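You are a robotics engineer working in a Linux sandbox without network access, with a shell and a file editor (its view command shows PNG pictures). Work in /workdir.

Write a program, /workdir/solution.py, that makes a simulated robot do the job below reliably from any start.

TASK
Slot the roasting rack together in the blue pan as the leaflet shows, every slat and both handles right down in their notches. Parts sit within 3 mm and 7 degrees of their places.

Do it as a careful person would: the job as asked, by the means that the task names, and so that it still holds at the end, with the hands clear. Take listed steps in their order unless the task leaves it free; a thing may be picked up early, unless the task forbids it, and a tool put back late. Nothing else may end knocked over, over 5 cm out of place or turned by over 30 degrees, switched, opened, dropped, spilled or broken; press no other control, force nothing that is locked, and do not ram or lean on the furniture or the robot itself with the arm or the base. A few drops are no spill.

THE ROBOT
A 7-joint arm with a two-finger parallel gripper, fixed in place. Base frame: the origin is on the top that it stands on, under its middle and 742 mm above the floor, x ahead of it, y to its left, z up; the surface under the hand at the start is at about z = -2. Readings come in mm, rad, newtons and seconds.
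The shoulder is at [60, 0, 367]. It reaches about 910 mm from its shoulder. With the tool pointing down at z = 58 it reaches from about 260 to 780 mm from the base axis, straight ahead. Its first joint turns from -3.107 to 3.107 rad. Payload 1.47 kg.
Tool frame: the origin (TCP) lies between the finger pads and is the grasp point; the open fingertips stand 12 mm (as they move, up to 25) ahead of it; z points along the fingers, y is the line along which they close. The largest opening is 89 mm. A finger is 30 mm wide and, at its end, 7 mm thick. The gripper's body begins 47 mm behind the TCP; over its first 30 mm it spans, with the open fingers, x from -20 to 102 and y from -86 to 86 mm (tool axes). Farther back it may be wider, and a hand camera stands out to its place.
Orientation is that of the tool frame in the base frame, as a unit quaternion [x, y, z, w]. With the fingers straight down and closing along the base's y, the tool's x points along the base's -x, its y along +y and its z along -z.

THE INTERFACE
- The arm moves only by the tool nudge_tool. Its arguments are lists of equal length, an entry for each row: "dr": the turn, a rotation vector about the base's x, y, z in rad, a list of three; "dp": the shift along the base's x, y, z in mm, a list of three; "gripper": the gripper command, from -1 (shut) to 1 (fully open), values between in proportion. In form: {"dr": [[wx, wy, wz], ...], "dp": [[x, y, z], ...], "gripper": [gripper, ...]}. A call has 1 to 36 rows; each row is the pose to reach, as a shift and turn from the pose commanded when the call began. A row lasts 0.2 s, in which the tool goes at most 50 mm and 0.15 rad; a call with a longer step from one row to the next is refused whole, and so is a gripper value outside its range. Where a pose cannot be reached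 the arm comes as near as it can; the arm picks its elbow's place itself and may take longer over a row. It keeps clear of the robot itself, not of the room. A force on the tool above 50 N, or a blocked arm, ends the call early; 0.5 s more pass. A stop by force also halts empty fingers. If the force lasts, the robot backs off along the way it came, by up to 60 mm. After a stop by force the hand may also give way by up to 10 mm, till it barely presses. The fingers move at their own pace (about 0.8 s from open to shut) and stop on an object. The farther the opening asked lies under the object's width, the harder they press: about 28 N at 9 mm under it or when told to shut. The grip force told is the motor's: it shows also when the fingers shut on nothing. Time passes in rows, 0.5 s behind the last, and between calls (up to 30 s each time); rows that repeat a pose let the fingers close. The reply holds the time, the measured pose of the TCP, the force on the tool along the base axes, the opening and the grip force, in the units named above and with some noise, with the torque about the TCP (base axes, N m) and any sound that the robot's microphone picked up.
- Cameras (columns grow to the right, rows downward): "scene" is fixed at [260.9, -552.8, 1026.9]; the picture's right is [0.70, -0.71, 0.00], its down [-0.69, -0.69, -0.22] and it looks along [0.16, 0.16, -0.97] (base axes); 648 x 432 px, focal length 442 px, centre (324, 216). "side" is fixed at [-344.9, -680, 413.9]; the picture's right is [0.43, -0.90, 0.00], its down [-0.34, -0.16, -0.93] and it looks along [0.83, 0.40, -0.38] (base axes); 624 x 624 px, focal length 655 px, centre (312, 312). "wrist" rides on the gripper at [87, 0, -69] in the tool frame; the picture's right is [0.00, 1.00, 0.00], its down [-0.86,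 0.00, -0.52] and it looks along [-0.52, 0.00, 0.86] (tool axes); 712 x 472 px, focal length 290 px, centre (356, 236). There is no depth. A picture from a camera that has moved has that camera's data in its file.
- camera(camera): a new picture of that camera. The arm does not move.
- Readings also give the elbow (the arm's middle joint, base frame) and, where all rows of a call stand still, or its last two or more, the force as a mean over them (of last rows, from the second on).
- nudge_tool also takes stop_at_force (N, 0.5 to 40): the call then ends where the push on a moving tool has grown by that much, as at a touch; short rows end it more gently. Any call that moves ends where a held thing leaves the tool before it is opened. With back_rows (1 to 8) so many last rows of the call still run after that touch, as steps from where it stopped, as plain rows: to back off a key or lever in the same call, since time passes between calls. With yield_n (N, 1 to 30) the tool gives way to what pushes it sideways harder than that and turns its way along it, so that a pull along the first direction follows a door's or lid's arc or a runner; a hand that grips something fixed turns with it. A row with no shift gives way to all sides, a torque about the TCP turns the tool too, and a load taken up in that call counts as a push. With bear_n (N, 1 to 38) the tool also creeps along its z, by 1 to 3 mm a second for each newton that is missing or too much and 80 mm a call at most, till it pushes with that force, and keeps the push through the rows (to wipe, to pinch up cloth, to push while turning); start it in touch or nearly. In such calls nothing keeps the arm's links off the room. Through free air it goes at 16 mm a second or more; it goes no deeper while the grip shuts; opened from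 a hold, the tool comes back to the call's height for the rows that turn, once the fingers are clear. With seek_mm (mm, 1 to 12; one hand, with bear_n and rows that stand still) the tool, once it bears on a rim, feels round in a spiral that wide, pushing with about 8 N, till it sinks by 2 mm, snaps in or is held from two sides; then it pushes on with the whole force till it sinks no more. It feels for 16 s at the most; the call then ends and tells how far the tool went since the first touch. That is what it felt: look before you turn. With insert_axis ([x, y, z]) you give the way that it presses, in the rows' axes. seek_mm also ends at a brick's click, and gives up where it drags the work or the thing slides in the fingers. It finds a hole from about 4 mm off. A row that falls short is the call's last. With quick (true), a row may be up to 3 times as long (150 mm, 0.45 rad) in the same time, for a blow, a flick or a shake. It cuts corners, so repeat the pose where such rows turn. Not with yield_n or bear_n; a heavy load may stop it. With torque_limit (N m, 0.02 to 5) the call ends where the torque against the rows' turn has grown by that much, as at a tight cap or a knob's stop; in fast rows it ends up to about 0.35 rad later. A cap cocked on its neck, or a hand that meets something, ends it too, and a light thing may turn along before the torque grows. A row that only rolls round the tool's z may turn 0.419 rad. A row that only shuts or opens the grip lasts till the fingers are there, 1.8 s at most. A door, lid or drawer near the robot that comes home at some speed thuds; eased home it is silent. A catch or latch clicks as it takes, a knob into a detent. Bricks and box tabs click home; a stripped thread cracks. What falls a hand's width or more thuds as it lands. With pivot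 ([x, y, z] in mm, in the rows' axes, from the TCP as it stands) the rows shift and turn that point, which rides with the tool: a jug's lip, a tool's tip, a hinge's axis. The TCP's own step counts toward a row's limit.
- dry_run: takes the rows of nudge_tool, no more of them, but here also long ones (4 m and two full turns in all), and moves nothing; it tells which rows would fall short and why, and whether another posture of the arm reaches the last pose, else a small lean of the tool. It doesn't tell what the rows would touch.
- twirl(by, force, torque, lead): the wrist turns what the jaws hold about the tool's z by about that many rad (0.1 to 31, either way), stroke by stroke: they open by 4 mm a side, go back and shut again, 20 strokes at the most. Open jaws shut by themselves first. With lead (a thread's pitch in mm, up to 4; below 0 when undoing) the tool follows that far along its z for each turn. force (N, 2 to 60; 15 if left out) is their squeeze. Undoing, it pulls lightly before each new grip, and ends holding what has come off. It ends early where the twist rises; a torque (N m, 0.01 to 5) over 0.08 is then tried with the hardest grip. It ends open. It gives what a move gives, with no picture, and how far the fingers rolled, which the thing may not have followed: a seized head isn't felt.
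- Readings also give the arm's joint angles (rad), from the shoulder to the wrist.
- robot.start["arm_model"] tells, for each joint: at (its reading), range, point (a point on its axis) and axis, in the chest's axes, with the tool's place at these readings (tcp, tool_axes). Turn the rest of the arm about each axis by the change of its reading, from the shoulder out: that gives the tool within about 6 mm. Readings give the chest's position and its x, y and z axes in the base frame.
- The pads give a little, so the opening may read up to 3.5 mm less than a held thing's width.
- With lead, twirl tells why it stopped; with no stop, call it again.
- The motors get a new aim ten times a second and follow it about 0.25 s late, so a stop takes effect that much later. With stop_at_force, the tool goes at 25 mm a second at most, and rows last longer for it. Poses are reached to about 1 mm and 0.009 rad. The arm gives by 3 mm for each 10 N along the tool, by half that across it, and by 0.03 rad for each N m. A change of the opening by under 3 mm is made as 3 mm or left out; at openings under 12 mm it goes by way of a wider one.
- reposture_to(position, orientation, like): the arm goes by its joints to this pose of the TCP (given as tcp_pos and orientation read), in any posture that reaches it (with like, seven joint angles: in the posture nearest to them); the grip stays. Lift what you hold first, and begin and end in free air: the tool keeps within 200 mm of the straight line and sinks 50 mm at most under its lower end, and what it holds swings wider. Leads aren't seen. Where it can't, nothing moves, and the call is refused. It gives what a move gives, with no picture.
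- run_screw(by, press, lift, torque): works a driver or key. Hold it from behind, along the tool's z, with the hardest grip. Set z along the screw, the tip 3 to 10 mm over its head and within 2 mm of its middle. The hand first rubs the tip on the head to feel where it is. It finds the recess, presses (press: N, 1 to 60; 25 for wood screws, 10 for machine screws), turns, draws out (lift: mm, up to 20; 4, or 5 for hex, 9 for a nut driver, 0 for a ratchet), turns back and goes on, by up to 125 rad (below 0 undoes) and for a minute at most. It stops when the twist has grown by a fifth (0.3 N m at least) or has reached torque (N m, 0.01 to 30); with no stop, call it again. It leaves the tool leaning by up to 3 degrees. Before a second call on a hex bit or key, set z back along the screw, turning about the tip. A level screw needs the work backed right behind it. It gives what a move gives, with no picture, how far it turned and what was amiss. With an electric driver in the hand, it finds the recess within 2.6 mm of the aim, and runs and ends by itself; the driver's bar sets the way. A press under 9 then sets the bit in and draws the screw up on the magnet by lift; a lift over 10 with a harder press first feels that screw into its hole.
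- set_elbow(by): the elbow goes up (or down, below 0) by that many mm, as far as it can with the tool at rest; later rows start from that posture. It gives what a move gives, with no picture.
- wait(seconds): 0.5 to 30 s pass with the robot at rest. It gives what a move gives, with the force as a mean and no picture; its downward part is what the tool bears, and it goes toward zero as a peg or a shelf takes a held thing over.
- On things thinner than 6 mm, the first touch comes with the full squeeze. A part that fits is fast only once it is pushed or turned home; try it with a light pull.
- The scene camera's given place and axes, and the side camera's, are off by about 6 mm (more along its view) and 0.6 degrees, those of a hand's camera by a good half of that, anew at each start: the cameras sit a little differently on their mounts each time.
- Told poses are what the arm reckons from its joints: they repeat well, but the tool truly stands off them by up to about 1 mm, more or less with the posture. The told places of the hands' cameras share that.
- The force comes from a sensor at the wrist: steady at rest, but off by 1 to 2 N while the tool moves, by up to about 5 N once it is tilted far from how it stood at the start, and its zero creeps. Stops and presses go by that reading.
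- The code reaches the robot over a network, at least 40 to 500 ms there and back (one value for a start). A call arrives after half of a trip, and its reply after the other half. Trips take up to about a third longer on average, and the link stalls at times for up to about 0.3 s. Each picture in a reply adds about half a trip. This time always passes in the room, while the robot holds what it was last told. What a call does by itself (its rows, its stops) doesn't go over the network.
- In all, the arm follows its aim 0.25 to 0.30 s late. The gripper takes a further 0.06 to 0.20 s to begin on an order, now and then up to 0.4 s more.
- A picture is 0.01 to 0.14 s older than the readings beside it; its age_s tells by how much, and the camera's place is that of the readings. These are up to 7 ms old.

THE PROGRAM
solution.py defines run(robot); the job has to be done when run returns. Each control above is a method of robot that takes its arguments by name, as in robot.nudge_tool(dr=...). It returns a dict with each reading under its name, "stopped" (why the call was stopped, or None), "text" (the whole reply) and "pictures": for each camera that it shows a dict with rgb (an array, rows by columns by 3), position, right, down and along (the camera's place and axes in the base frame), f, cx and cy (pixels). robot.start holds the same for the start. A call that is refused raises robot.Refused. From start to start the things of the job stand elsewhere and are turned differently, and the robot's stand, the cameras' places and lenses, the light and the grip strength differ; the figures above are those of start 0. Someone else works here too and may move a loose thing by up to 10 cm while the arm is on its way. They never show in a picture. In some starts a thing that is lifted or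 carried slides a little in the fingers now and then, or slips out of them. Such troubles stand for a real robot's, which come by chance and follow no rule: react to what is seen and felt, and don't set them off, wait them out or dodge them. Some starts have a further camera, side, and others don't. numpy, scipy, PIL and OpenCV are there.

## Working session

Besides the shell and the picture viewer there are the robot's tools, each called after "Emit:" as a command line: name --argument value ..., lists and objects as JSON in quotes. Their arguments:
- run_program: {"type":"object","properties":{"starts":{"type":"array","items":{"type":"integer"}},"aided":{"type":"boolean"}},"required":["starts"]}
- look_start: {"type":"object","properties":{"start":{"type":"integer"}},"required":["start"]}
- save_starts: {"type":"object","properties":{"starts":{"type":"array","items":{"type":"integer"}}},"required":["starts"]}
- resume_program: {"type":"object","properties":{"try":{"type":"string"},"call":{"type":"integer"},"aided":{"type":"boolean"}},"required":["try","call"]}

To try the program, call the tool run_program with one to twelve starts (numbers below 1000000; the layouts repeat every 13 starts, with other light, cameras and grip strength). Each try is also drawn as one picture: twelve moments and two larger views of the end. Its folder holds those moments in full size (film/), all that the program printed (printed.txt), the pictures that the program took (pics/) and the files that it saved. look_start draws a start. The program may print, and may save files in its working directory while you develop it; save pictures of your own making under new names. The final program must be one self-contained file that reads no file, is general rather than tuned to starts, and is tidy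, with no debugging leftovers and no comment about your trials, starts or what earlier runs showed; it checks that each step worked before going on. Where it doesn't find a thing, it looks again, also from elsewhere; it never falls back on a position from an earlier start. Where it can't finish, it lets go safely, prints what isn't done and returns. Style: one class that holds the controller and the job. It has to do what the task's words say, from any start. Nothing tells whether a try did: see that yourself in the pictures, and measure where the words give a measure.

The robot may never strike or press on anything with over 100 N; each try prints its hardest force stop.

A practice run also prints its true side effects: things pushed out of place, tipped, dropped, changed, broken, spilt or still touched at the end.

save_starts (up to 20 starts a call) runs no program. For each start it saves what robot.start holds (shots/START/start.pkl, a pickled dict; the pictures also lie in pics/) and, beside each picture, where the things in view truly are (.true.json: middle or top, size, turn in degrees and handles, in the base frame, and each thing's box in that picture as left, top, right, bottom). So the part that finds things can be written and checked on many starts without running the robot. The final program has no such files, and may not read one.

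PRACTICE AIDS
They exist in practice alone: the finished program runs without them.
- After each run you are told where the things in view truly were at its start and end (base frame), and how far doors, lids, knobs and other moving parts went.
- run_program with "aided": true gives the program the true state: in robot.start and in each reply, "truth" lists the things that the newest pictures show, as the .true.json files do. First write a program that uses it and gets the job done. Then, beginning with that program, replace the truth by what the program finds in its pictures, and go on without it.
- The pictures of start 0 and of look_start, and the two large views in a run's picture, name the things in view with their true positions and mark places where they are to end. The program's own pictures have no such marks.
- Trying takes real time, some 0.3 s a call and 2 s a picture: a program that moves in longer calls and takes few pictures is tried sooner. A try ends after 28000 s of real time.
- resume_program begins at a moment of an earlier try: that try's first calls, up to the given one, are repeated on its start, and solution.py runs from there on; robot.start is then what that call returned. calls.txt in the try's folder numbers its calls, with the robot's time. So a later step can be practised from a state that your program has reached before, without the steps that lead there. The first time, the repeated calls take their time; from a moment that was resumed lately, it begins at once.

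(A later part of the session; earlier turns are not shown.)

View /workdir/v/a.png

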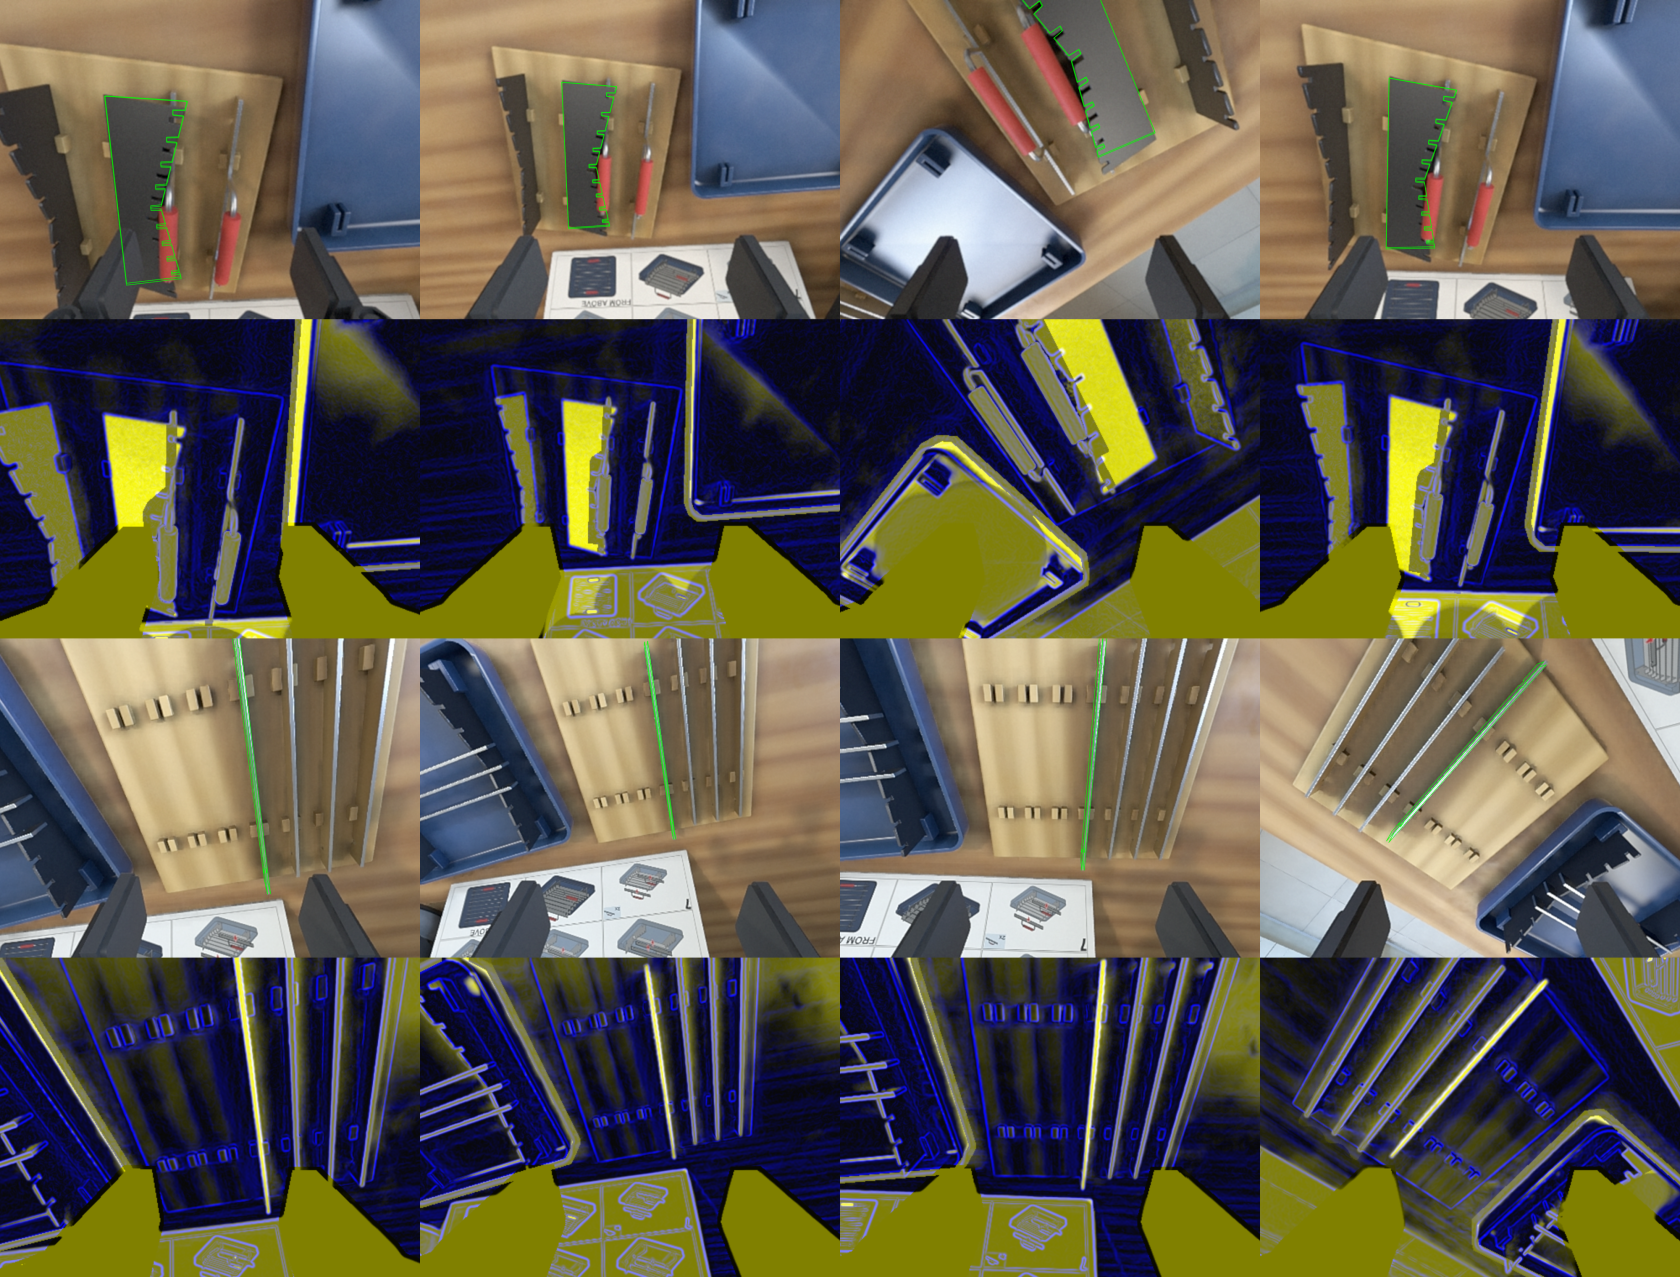

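```bash
cd /workdir && wc -l sol.py dev/*.py && ls runs | tail -30
```

```text
  1226 sol.py
    67 dev/base.py
    38 dev/cal1.py
    34 dev/cal2.py
    16 dev/e1.py
    49 dev/e2.py
    29 dev/e3.py
    26 dev/e4.py
    10 dev/ed.py
     5 dev/fin.py
    27 dev/geo.py
    18 dev/loc.py
    12 dev/mk.py
    28 dev/off.py
    97 dev/p.py
     9 dev/sheet.py
     9 dev/show.py
  1021 dev/sol_v1.py
  1051 dev/sol_v2.py
  1033 dev/sol_v3.py
    12 dev/t.py
    12 dev/t2.py
    12 dev/tr.py
   138 dev/wrap.py
  4979 total
006_start8
006_start9
007_start0
007_start2
008_start0
008_start2
008_start3
008_start5
008_start8
008_start9
009_start0
009_start1
009_start2
009_start4
009_start5
009_start7
009_start8
009_start9
010_start10
010_start11
010_start12
010_start13
010_start14
010_start15
010_start17
010_start18
010_start21
010_start6
010_start7
010_start9
```

```bash
cd /workdir && sed -n 1,520p sol.py
```

```text
"""Slots the roasting rack together in the blue pan, in the leaflet's order.

Lengths are in mm, angles in rad, forces in N. A pose on the table is (x, y, yaw) in the base
frame. The x axis of a part runs along it, that of a board along its slots, and that of the pan
along its long side, as the slats will. Heights count from the table or from a part's lower edge.
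"""
from types import SimpleNamespace

import cv2
import numpy as np
from scipy import ndimage
from scipy.optimize import least_squares
from scipy.spatial.transform import Rotation

UP = np.array([0.0, 0.0, 1.0])

# The arm and the hand.
SHOULDER = np.array([60.0, 0.0, 367.0])
WRIST_BACK, WRIST_ASIDE, WRIST_REACH = 246.7, 76.0, 640.0
NEAREST, EASY_REACH = 205.0, (235.0, 694.0)
MAX_TWIST = 2.4
STAND = (-135.0, 135.0, -145.0, 230.0)
MAX_OPENING, FINGERTIP = 89.0, 24.0
GIVE_ACROSS, GIVE_ALONG, GIVE_TURN = 0.15, 0.35, 0.03
CARRY_HEIGHT, SURVEY_HEIGHT, HEADROOM = 200.0, 345.0, 100.0

# The pan, the boards and the parts.
RIM_HALF, RIM_HEIGHT, PAN_FLOOR = (147.1, 124.6), 36.0, 4.0
BOARD_TOP, BLOCK_AT, MAX_SLANT = 12.0, 60.0, 0.5
PLATE_AT, NOTCH_PITCH, NOTCH_RISE, LOWEST_SEAT = 95.0, 24.0, 5.43, 28.0
BAR_HEIGHT, RED_HEIGHT = 22.0, 58.0

# half: half length; top: height of the upper edge at the middle and at the end; crown: where
# shut fingertips land on the middle; grip: height of the TCP; entry: depth of the joint.
PLATE = SimpleNamespace(name="plate", half=106.0, top=(42.0, 66.0), crown=45.4, grip=44.0,
                        thick=3.0, jaws=24.0, entry=19.0)
SLAT = SimpleNamespace(name="slat", half=114.0, top=(22.0, 22.0), crown=22.0, grip=29.0,
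                       thick=3.0, jaws=19.0, entry=18.0)
HANDLE = SimpleNamespace(name="handle", half=114.0, top=(22.0, 22.0), crown=65.0, grip=58.0,
                         thick=14.0, jaws=34.0, entry=18.0)


class Unfinished(Exception):
    """A step could not be brought to a good end."""


class Slipped(Unfinished):
    """The held part has left the fingers."""


def wrap(angle):
    return (angle + np.pi) % (2 * np.pi) - np.pi


def heading(yaw):
    return np.array([np.cos(yaw), np.sin(yaw), 0.0])


def turn(vector):
    return Rotation.from_rotvec(vector).as_matrix()


def turn_between(old, new):
    return Rotation.from_matrix(new @ old.T).as_rotvec()


def upright(yaw):
    """The tool pointing down, with its x axis (the camera's side) along yaw."""
    ahead = heading(yaw)
    return np.column_stack([ahead, np.cross(-UP, ahead), -UP])


def bearing(point):
    return np.arctan2(point[1] - SHOULDER[1], point[0] - SHOULDER[0])


def radius(points):
    return np.linalg.norm(np.asarray(points)[..., :2] - SHOULDER[:2], axis=-1)


def within(point, near, far):
    """The point, moved along its bearing into the given ring round the shoulder."""
    flat = SHOULDER + heading(bearing(point)) * np.clip(radius(point), near, far)
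    return np.array([flat[0], flat[1], point[2]])


def farthest(height):
    """How far from the shoulder the upright tool easily goes at that height."""
    return WRIST_ASIDE - 10 + np.sqrt(WRIST_REACH ** 2 - (height + WRIST_BACK - SHOULDER[2]) ** 2)


def lean_and_twist(point, rot):
    """Splits an orientation into its lean from upright and the roll that the wrist needs."""
    axis = np.cross(-UP, rot[:, 2])
    sine = np.linalg.norm(axis)
    lean = axis * np.arctan2(sine, -rot[2, 2]) / max(sine, 1e-9)
    ahead = turn(-lean) @ rot[:, 0]
    return lean, wrap(bearing(point) - np.arctan2(ahead[1], ahead[0]))


def reachable(point, rot):
    wrist = point - WRIST_BACK * rot[:, 2] - SHOULDER
    along = wrist @ rot[:, 2]
    across = np.linalg.norm(wrist - along * rot[:, 2])
    return (np.hypot(across - WRIST_ASIDE, along) <= WRIST_REACH and radius(point) >= NEAREST
            and abs(lean_and_twist(point, rot)[1]) <= MAX_TWIST)


def placed(pose, points):
    """Points given in a thing's own frame, in the frame in which it has that pose."""
    return np.asarray(points, float) @ turn(UP * pose[2]).T + [pose[0], pose[1], 0.0]


def shifted(pose, change):
    """A pose moved and turned in its own frame."""
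    return np.array([*placed(pose, [change[0], change[1], 0.0])[:2], pose[2] + change[2]])


def relative(pose, points):
    """The inverse of placed."""
    return (np.asarray(points, float) - [pose[0], pose[1], 0.0]) @ turn(UP * pose[2])


def outline(half, count, corner=0.0):
    """Points along the four sides of a rectangle, and the outward normals there."""
    points, normals = [], []
    for axis in (0, 1):
        run = np.linspace(-1, 1, count) * (half[1 - axis] - corner)
        for side in (-1, 1):
            normal = np.eye(3)[axis] * side
            points.append(normal * half[axis] + np.outer(run, np.eye(3)[1 - axis]))
            normals.append(np.tile(normal, (count, 1)))
    return np.vstack(points), np.vstack(normals)


def gap_between(thing, other, shift):
    """The clearance of two things once the first is shifted; below zero where they overlap."""
    gap = -np.inf
    for yaw in np.add.outer([thing.pose[2], other.pose[2]], [0, np.pi / 2]).ravel():
        extent = sum(np.abs(heading(yaw - t.pose[2])[:2]) @ t.half for t in (thing, other))
        apart = (thing.pose[:2] + shift - other.pose[:2]) @ heading(yaw)[:2]
        gap = np.maximum(gap, np.abs(apart) - extent)
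    return gap


def grid(xs, ys, z):
    """Points indexed [x, y]; z is one height, or one for each x."""
    x, y = np.meshgrid(xs, ys, indexing="ij")
    return np.stack([x, y, np.zeros_like(x) + np.reshape(z, (-1, 1))], axis=-1)


def profile(kind, xs):
    """The heights of a part's lower and upper edge at places along it."""
    xs = np.abs(xs)
    upper = np.interp(xs, (0, kind.half), kind.top)
    if kind is not PLATE:
        return np.where(np.abs(xs - PLATE_AT) < 2.3, 8.0, 0.0), upper
    notch = np.round(xs / NOTCH_PITCH)
    notched = np.abs(xs - notch * NOTCH_PITCH) < 2.3
    return np.zeros_like(xs), np.where(notched, 32 + notch * NOTCH_RISE, upper)


def skin(kind, step):
    """A part's surface in patches: their places, their normals as long as their areas, and
    whether they are dull rather than mirroring."""
    xs = np.arange(step / 2 - kind.half, kind.half, step)
    lower, upper = profile(kind, xs)
    rows = int(kind.top[0] / min(step, 7.0))
    patches = []
    for side in (-1, 1):
        patches += [(xs, side * 1.5, lower + share * (upper - lower),
                     0, side * step * (upper - lower) / rows, kind is PLATE)
                    for share in (np.arange(rows) + 0.5) / rows]
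        patches += [(xs, side * 0.75, lower, -1.5 * step, 0, True),
                    (xs, side * 0.75, upper, 1.5 * step, 0, True)]
        if kind is HANDLE:
            red, post = xs[np.abs(xs) < 38], np.arange(BAR_HEIGHT + step / 2, RED_HEIGHT, step)
            for aside in (-5.25, -1.75, 1.75, 5.25):
                patches += [(red, aside, RED_HEIGHT, side * 3.5 * step, 0, True),
                            (red, 0, RED_HEIGHT + aside, 0, side * 3.5 * step, True)]
            patches += [(x, 0, post, 0, side * 5 * step, True) for x in (-50, 50)]
    x, y, z, up, out, dull = np.hstack([np.broadcast_arrays(*patch) for patch in patches])
    return np.column_stack([x, y, z]), np.column_stack([0 * x, out, up]), dull


def contour(kind, step):
    """Points all round a part's middle plane, and the outward normals there."""
    xs = np.linspace(-kind.half, kind.half, 2000)
    lower, upper = profile(kind, xs)
    x, z = np.r_[xs, xs[::-1], xs[0]], np.r_[lower, upper[::-1], lower[0]]
    run = np.r_[0, np.cumsum(np.hypot(np.diff(x), np.diff(z)))]
    stations = np.arange(0, run[-1], step)
    points = np.column_stack([np.interp(stations, run, values) for values in (x, 0 * x, z)])
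    return points, np.cross([0, 1, 0], np.gradient(points, step, axis=0))


def axes_of(picture):
    axes = np.column_stack([picture["right"], picture["down"], picture["along"]])
    return Rotation.from_matrix(axes).as_matrix()


def peak(values):
    """The index of the largest value, with its fraction."""
    i = int(np.argmax(values))
    if i in (0, len(values) - 1):
        return float(i)
    before, top, after = values[i - 1:i + 2]
    return i + 0.5 * (before - after) / min(before - 2 * top + after, -1e-9)


class RackBuilder:
    """The controller and the job."""

    def __init__(self, robot):
        self.robot = robot
        self.reading = robot.start
        self.aim, self.aim_rot = self.tool()
        self.jaws = MAX_OPENING
        self.table = 0.0
        picture = robot.start["pictures"]["wrist"]
        self.camera_place = (picture["position"] - self.aim) @ self.aim_rot
        self.camera_axes = self.aim_rot.T @ axes_of(picture)
        self.mount = np.zeros(6)
        self.pan = SimpleNamespace(name="pan", half=RIM_HALF, pose=None, slid=np.zeros(3),
                                   slots=[])
        self.slat_board = self.new_board("slat board", 117.5, 31.0, [SLAT] * 7)
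        self.plate_board = self.new_board("plate board", 110.0, 50.0,
                                          [HANDLE, HANDLE, PLATE, PLATE])
        self.things = [self.pan, self.slat_board, self.plate_board]
        self.seats = self.leaflet()
        self.surveys = []
        self.room = None
        self.held = None

    @staticmethod
    def new_board(name, half_width, pitch, kinds):
        slots = [SimpleNamespace(y=pitch * (i - (len(kinds) - 1) / 2), kind=kind)
                 for i, kind in enumerate(kinds)]
        return SimpleNamespace(name=name, half=(130.0, half_width), pose=None, slid=np.zeros(3),
                               slots=slots)

    @staticmethod
    def leaflet():
        """The parts' places in the pan: plates, slats from the middle outward, handles."""
        seats = [SimpleNamespace(kind=PLATE, at=np.array([side * PLATE_AT, 0, PAN_FLOOR]),
                                 yaw=np.pi / 2, done=False) for side in (1, -1)]
        for notch in (0, 1, -1, 2, -2, 3, -3, 4, -4):
            at = np.array([0, notch * NOTCH_PITCH, LOWEST_SEAT + abs(notch) * NOTCH_RISE])
            seats.append(SimpleNamespace(kind=HANDLE if abs(notch) == 4 else SLAT, at=at,
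                                         yaw=0.0, done=False))
        return seats

    def note(self, *words):  # DEV
        pass  # DEV

    # ---------------------------------------------------------------- moving

    def tool(self):
        return (np.array(self.reading["tcp_pos"], float),
                Rotation.from_quat(self.reading["orientation"]).as_matrix())

    def world(self, pose, points):
        return placed(pose, points) + UP * self.table

    def follow(self, path, **options):
        """Sends poses as rows and keeps track of the commanded pose. True if it was stopped."""
        for first in range(0, len(path), 36):
            rows = path[first:first + 36]
            self.reading = self.robot.nudge_tool(
                dp=[(point - self.aim).tolist() for point, _ in rows],
                dr=[turn_between(self.aim_rot, rot).tolist() for _, rot in rows],
                gripper=[2 * self.jaws / MAX_OPENING - 1] * len(rows), **options)
            if self.held and not self.grips(self.held.thick):
                self.aim, self.aim_rot = self.tool()
                self.held = None
                raise Slipped("a part slipped out of the fingers")
            if not self.reading["stopped"]:
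                self.aim, self.aim_rot = rows[-1]
                continue
            way = rows[-1][0] - self.aim
            if options and way @ way > 0.01:
                share = (self.tool()[0] - self.aim) @ way / (way @ way)
                self.aim = self.aim + share * way
                self.aim_rot = turn(np.clip(share, 0, 1)
                                    * turn_between(self.aim_rot, rows[-1][1])) @ self.aim_rot
            else:
                self.aim, self.aim_rot = self.tool()
            return True
        return False

    def move(self, point, rot=None, step=40.0, dwell=0, **options):
        """A straight move, by step mm a row. True if it was stopped."""
        rot = self.aim_rot if rot is None else rot
        way, spin = point - self.aim, turn_between(self.aim_rot, rot)
        count = int(max(np.linalg.norm(way) / step, np.linalg.norm(spin) / 0.13)) + 1
        shares = list(np.arange(1, count + 1) / count) + [1.0] * dwell
        return self.follow([(self.aim + s * way, turn(s * spin) @ self.aim_rot) for s in shares],
                           **options)

    def travel(self, point, rot, height=CARRY_HEIGHT):
        """Up, across and down to a pose in free air, the wrist rolling within its range."""
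        level = max(self.table + height, point[2])
        far = farthest(level)
        start = within([*self.aim[:2], max(level, self.aim[2])], NEAREST, far)
        end = within([*point[:2], level], NEAREST, far)
        lean0, twist0 = lean_and_twist(self.aim, self.aim_rot)
        lean1, twist1 = lean_and_twist(point, rot)
        twist0 += 2 * np.pi * round((self.reading["joint angles"][6] - twist0) / (2 * np.pi))
        shares = np.linspace(0, 1, 200)
        fine = [(self.aim + s * (start - self.aim), self.aim_rot) for s in shares]
        for s in shares:
            spot = within(start + s * (end - start), min(300.0, *radius([start, end])), far)
            yaw = bearing(spot) - twist0 - s * (twist1 - twist0)
            fine.append((spot, turn(lean0 + s * (lean1 - lean0)) @ upright(yaw)))
        fine += [(end + s * (point - end), rot) for s in shares]
        path = fine[:1]
        for here, ahead in zip(fine, fine[1:]):
            if (np.linalg.norm(ahead[0] - path[-1][0]) > 45
                    or np.trace(ahead[1] @ path[-1][1].T) < 1 + 2 * np.cos(0.14)):
                path.append(here)
        if self.follow(path[1:] + [(point, rot)] * 2):
            raise Unfinished("the arm was stopped on its way: " + self.reading["stopped"])
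        if self.off_aim() > 1:
            self.unwind(point, rot)
        spot, spot_rot = self.tool()
        self.aim = self.aim + 0.3 * (spot - self.aim)
        self.aim_rot = turn(0.3 * turn_between(self.aim_rot, spot_rot)) @ self.aim_rot

    def off_aim(self):
        """How far the tool is from the commanded pose; 1 is more than free air explains."""
        point, rot = self.tool()
        return max(np.linalg.norm(point - self.aim) / 5,
                   np.linalg.norm(turn_between(rot, self.aim_rot)) / 0.03)

    def unwind(self, point, rot):
        """Takes the pose with the elbow up and the wrist in the middle of its range."""
        like = [bearing(point), 0.2, 0.0, 2.0, 0.0, 1.0, lean_and_twist(point, rot)[1]]
        self.note('unwind', self.reading['joint angles'], self.off_aim())  # DEV
        try:
            self.reading = self.robot.reposture_to(
                position=point.tolist(), like=[float(angle) for angle in like],
                orientation=Rotation.from_matrix(rot).as_quat().tolist())
        except self.robot.Refused:
            if self.off_aim() > 1:
                raise Unfinished("the arm cannot reach a place that it needs") from None
            return
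        self.aim, self.aim_rot = self.tool()

    def set_jaws(self, opening):
        self.jaws = opening
        self.move(self.aim, dwell=1)

    def load(self):
        """The force and the torque on the tool at rest."""
        self.move(self.aim, dwell=1)
        return np.array([*self.reading["ft_force"], *self.reading["torque"]])

    def grips(self, thickness):
        return max(1.2, thickness - 3.5) < self.reading["opening"] < thickness + 3.0

    def lower_to(self, height, force, step=2.0):
        """Goes down till it really presses on something, and tells how far above it ended."""
        free = self.reading["ft_force"][2]
        for _ in range(6):
            before = self.tool()[0][2]
            stopped = self.move(np.array([*self.aim[:2], height]), step=step,
                                stop_at_force=force)
            if (not stopped or before - self.tool()[0][2] < 0.5
                    or self.reading["ft_force"][2] - free > force / 2):
                break
        return self.tool()[0][2] - height

    # ---------------------------------------------------------------- seeing

    def look(self, camera="wrist"):
        return self.view_of(self.robot.camera(camera=camera)["pictures"][camera], camera)

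    def view_of(self, picture, camera):
        """A picture with its camera, the colour cues, and the hand blanked out."""
        rgb = np.asarray(picture["rgb"], np.float32)
        red, green, blue = np.moveaxis(cv2.GaussianBlur(rgb, (0, 0), 0.8) + 6, 2, 0)
        view = SimpleNamespace(
            on_hand=camera == "wrist", place=np.array(picture["position"], float),
            axes=axes_of(picture), focal=picture["f"],
            centre=np.array([picture["cx"], picture["cy"]]) - 0.5,
            rgb=rgb.copy(), warm=(red - blue) / (red + blue), light=np.log(red + green + blue),
            yellow=0.6 * np.log(green / blue) - np.log(red / green))
        if view.on_hand:
            rot = view.axes @ self.camera_axes.T
            view.tool = view.place - rot @ self.camera_place, rot
            hidden = self.hand_mask(view)
            for cue in (view.rgb, view.warm, view.light, view.yellow):
                cue[hidden] = np.nan
        return view

    def hand_mask(self, view):
        point, rot = view.tool
        inner = self.reading["opening"] / 2
        finger = ((-1, 27), (10, 27), (20, -16), (20, -22), (-1, -16))
        link = ((3, -15), (20, -20), (45, -35), (58, -52), (3, -52))
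        solids = [[(x, side * (inner + y), z) for x in (-16, 18) for y, z in section]
                  for section in (finger, link) for side in (-1, 1)]
        solids.append([(x, y, z) for x, z in ((22, -45), (40, -75)) for y in (-90, 90)])
        return self.cover(view, [point + np.array(solid) @ rot.T for solid in solids])

    def camera_pose(self, view, mount=None):
        if not view.on_hand:
            return view.place, view.axes
        mount = self.mount if mount is None else mount
        return view.place + view.axes @ mount[:3], view.axes @ turn(mount[3:])

    def camera_ahead(self):
        """How far along the tool's x axis the hand camera sits."""
        return self.camera_place[0] + self.camera_axes[0] @ self.mount[:3]

    def project(self, view, points, mount=None):
        place, axes = self.camera_pose(view, mount)
        seen = (points - place) @ axes
        return seen[..., :2] / np.maximum(seen[..., 2:], 1.0) * view.focal + view.centre

    def sample(self, view, cue, points):
        """A cue at a 2-D array of points in space; NaN where the picture doesn't show them."""
        pixels = np.clip(self.project(view, points), -9, 9999).astype(np.float32)
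        return cv2.remap(getattr(view, cue), pixels, None, cv2.INTER_LINEAR,
                         borderMode=cv2.BORDER_CONSTANT, borderValue=(np.nan,) * 3)

    def pattern(self, thing, slack):
        """What a thing looks like: (cue, contrast, a, b), the cue being higher at a than at b."""
        if thing is self.pan:
            points, normals = outline(thing.half, 8, corner=25)
            return [("warm", 0.3, p + n * reach + UP * 26, p - n * reach + UP * 26)
                    for p, n in zip(points, normals) for reach in (8, 18)]
        points, normals = outline(thing.half, 7, corner=10)
        pairs = [("yellow", 0.07, p - n * reach + UP * 10, p + n * reach + UP * 10)
                 for p, n in zip(points, normals) for reach in (slack + 1, slack + 6)]
        for slot in thing.slots:
            foot = np.array([0.0, slot.y, BOARD_TOP])
            for side in (-1, 1):
                if slot.kind is PLATE:
                    pairs += [("light", 0.6, foot + [side * 120, 0, 0], foot + [side * x, 0, 26])
                              for x in (15, 35, 55, 75, 90, 98)]
                elif slot.kind:
                    stations = (-106, -80, 80, 106) + ((-30, 30) if slot.kind is SLAT else ())
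                    pairs += [("warm", 0.15, foot + [x, side * 10, BAR_HEIGHT],
                               foot + [x, 0, BAR_HEIGHT]) for x in stations]
                if slot.kind is HANDLE:
                    red = foot + UP * RED_HEIGHT
                    pairs += [("yellow", 0.4, red + [x, side * 16, 0], red + [x, side * 3, 0])
                              for x in np.linspace(-32, 32, 9)]
                    pairs += [("yellow", 0.4, red + [side * 48, y, 0], red + [side * 32, y, 0])
                              for y in (-3, 0, 3)]
        return pairs

    def match(self, thing, views, centre, span, yaws, cell):
        """The pose near centre at which the views show most of the thing's pattern, and the
        share of the pattern that agrees there."""
        pairs = self.pattern(thing, cell)
        steps, border = int(span / cell), int(215 / cell)
        size = 2 * steps + 1
        axis = np.arange(-steps - border, steps + border + 1) * cell
        ends = np.array([pair[2:] for pair in pairs])
        scores = np.zeros((len(yaws), size, size), np.float32)
        for view in views:
            planes = {(cue, z): self.sample(view, cue, grid(centre[0] + axis, centre[1] + axis,
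                                                            self.table + z))
                      for cue, z in {(p[0], end[2]) for p in pairs for end in p[2:]}}
            for score, yaw in zip(scores, yaws):
                cells = np.round(placed((0, 0, yaw), ends)[..., :2] / cell).astype(int) + border
                for (cue, contrast, a, b), ((ax, ay), (bx, by)) in zip(pairs, cells):
                    vote = (planes[cue, a[2]][ax:ax + size, ay:ay + size]
                            - planes[cue, b[2]][bx:bx + size, by:by + size]) / contrast
                    score += np.clip(cv2.patchNaNs(vote, 0), -1, 1)
        k, i, j = np.unravel_index(np.argmax(ndimage.gaussian_filter(scores, 0.7)), scores.shape)
        pose = np.array([centre[0] + (i - steps) * cell, centre[1] + (j - steps) * cell, yaws[k]])
        shown = sum(np.isfinite(self.sample(view, "warm", self.world(pose, ends))).all(1).sum()
                    for view in views)
        return pose, scores[k, i, j] / max(shown, 0.4 * len(pairs))

    def find(self, thing, views, centre, span, yaws):
        """A wide search and a fine one; the thing's pose is updated if it is really there."""
        pose, _ = self.match(thing, views, centre, span, yaws, 8.0 if thing is self.pan else 4.0)
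        pose, share = self.match(thing, views, pose, 9, pose[2] + np.arange(-6, 7) * 0.01, 1.0)
        self.note('find', thing.name, pose, share)  # DEV
        if share > 0.55:
            thing.pose = pose
        return share > 0.55

    def find_again(self, thing, view):
        return self.find(thing, [view], thing.pose, 130, thing.pose[2] + np.arange(-12, 13) * 0.05)

    def vantage(self, thing, aside, height):
        """A pose with the camera just inside one edge of a thing, looking back over it."""
        quarters = range(0, 4, 1 if thing is self.pan else 2)
        quarter = max(quarters,
                      key=lambda q: np.cos(thing.pose[2] + q * np.pi / 2 - bearing(thing.pose)))
        yaw = thing.pose[2] + quarter * np.pi / 2
        point = self.world([*thing.pose[:2], yaw],
                           [thing.half[quarter % 2] - 12 - self.camera_ahead(), aside, height])
        return within(point, EASY_REACH[0], farthest(point[2])), upright(yaw)

    def inspect(self, thing, first_height=CARRY_HEIGHT):
        """Looks at a thing from above, and from other places if it isn't found at once."""
        for aside, height in ((0, first_height), (0, SURVEY_HEIGHT), (90, 300.0), (-90, 300.0)):
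            self.travel(*self.vantage(thing, aside, height))
            view = self.look()
            if self.find_again(thing, view) and (thing is not self.pan or self.fit_rim([view])):
                return view
        raise Unfinished("the %s is not to be found" % thing.name)

    def rim_edges(self, view, reach):
        """Where the rim meets what lies behind it: rim points, pixels, normals in the picture."""
        local, normals = outline(RIM_HALF, 30, corner=28)
        local += UP * RIM_HEIGHT
        eye = relative(self.pan.pose, self.camera_pose(view)[0])
        offsets = np.arange(-reach - 3, reach + 3.1, 0.25)
        lines = self.world(self.pan.pose, local[:, None] + offsets[:, None] * normals[:, None])
        colours = self.sample(view, "rgb", lines)
        warmth = colours[..., 0] - colours[..., 2]
        rises = ndimage.gaussian_filter1d(warmth, 3, axis=1, order=1, mode="nearest")
        found = []
```

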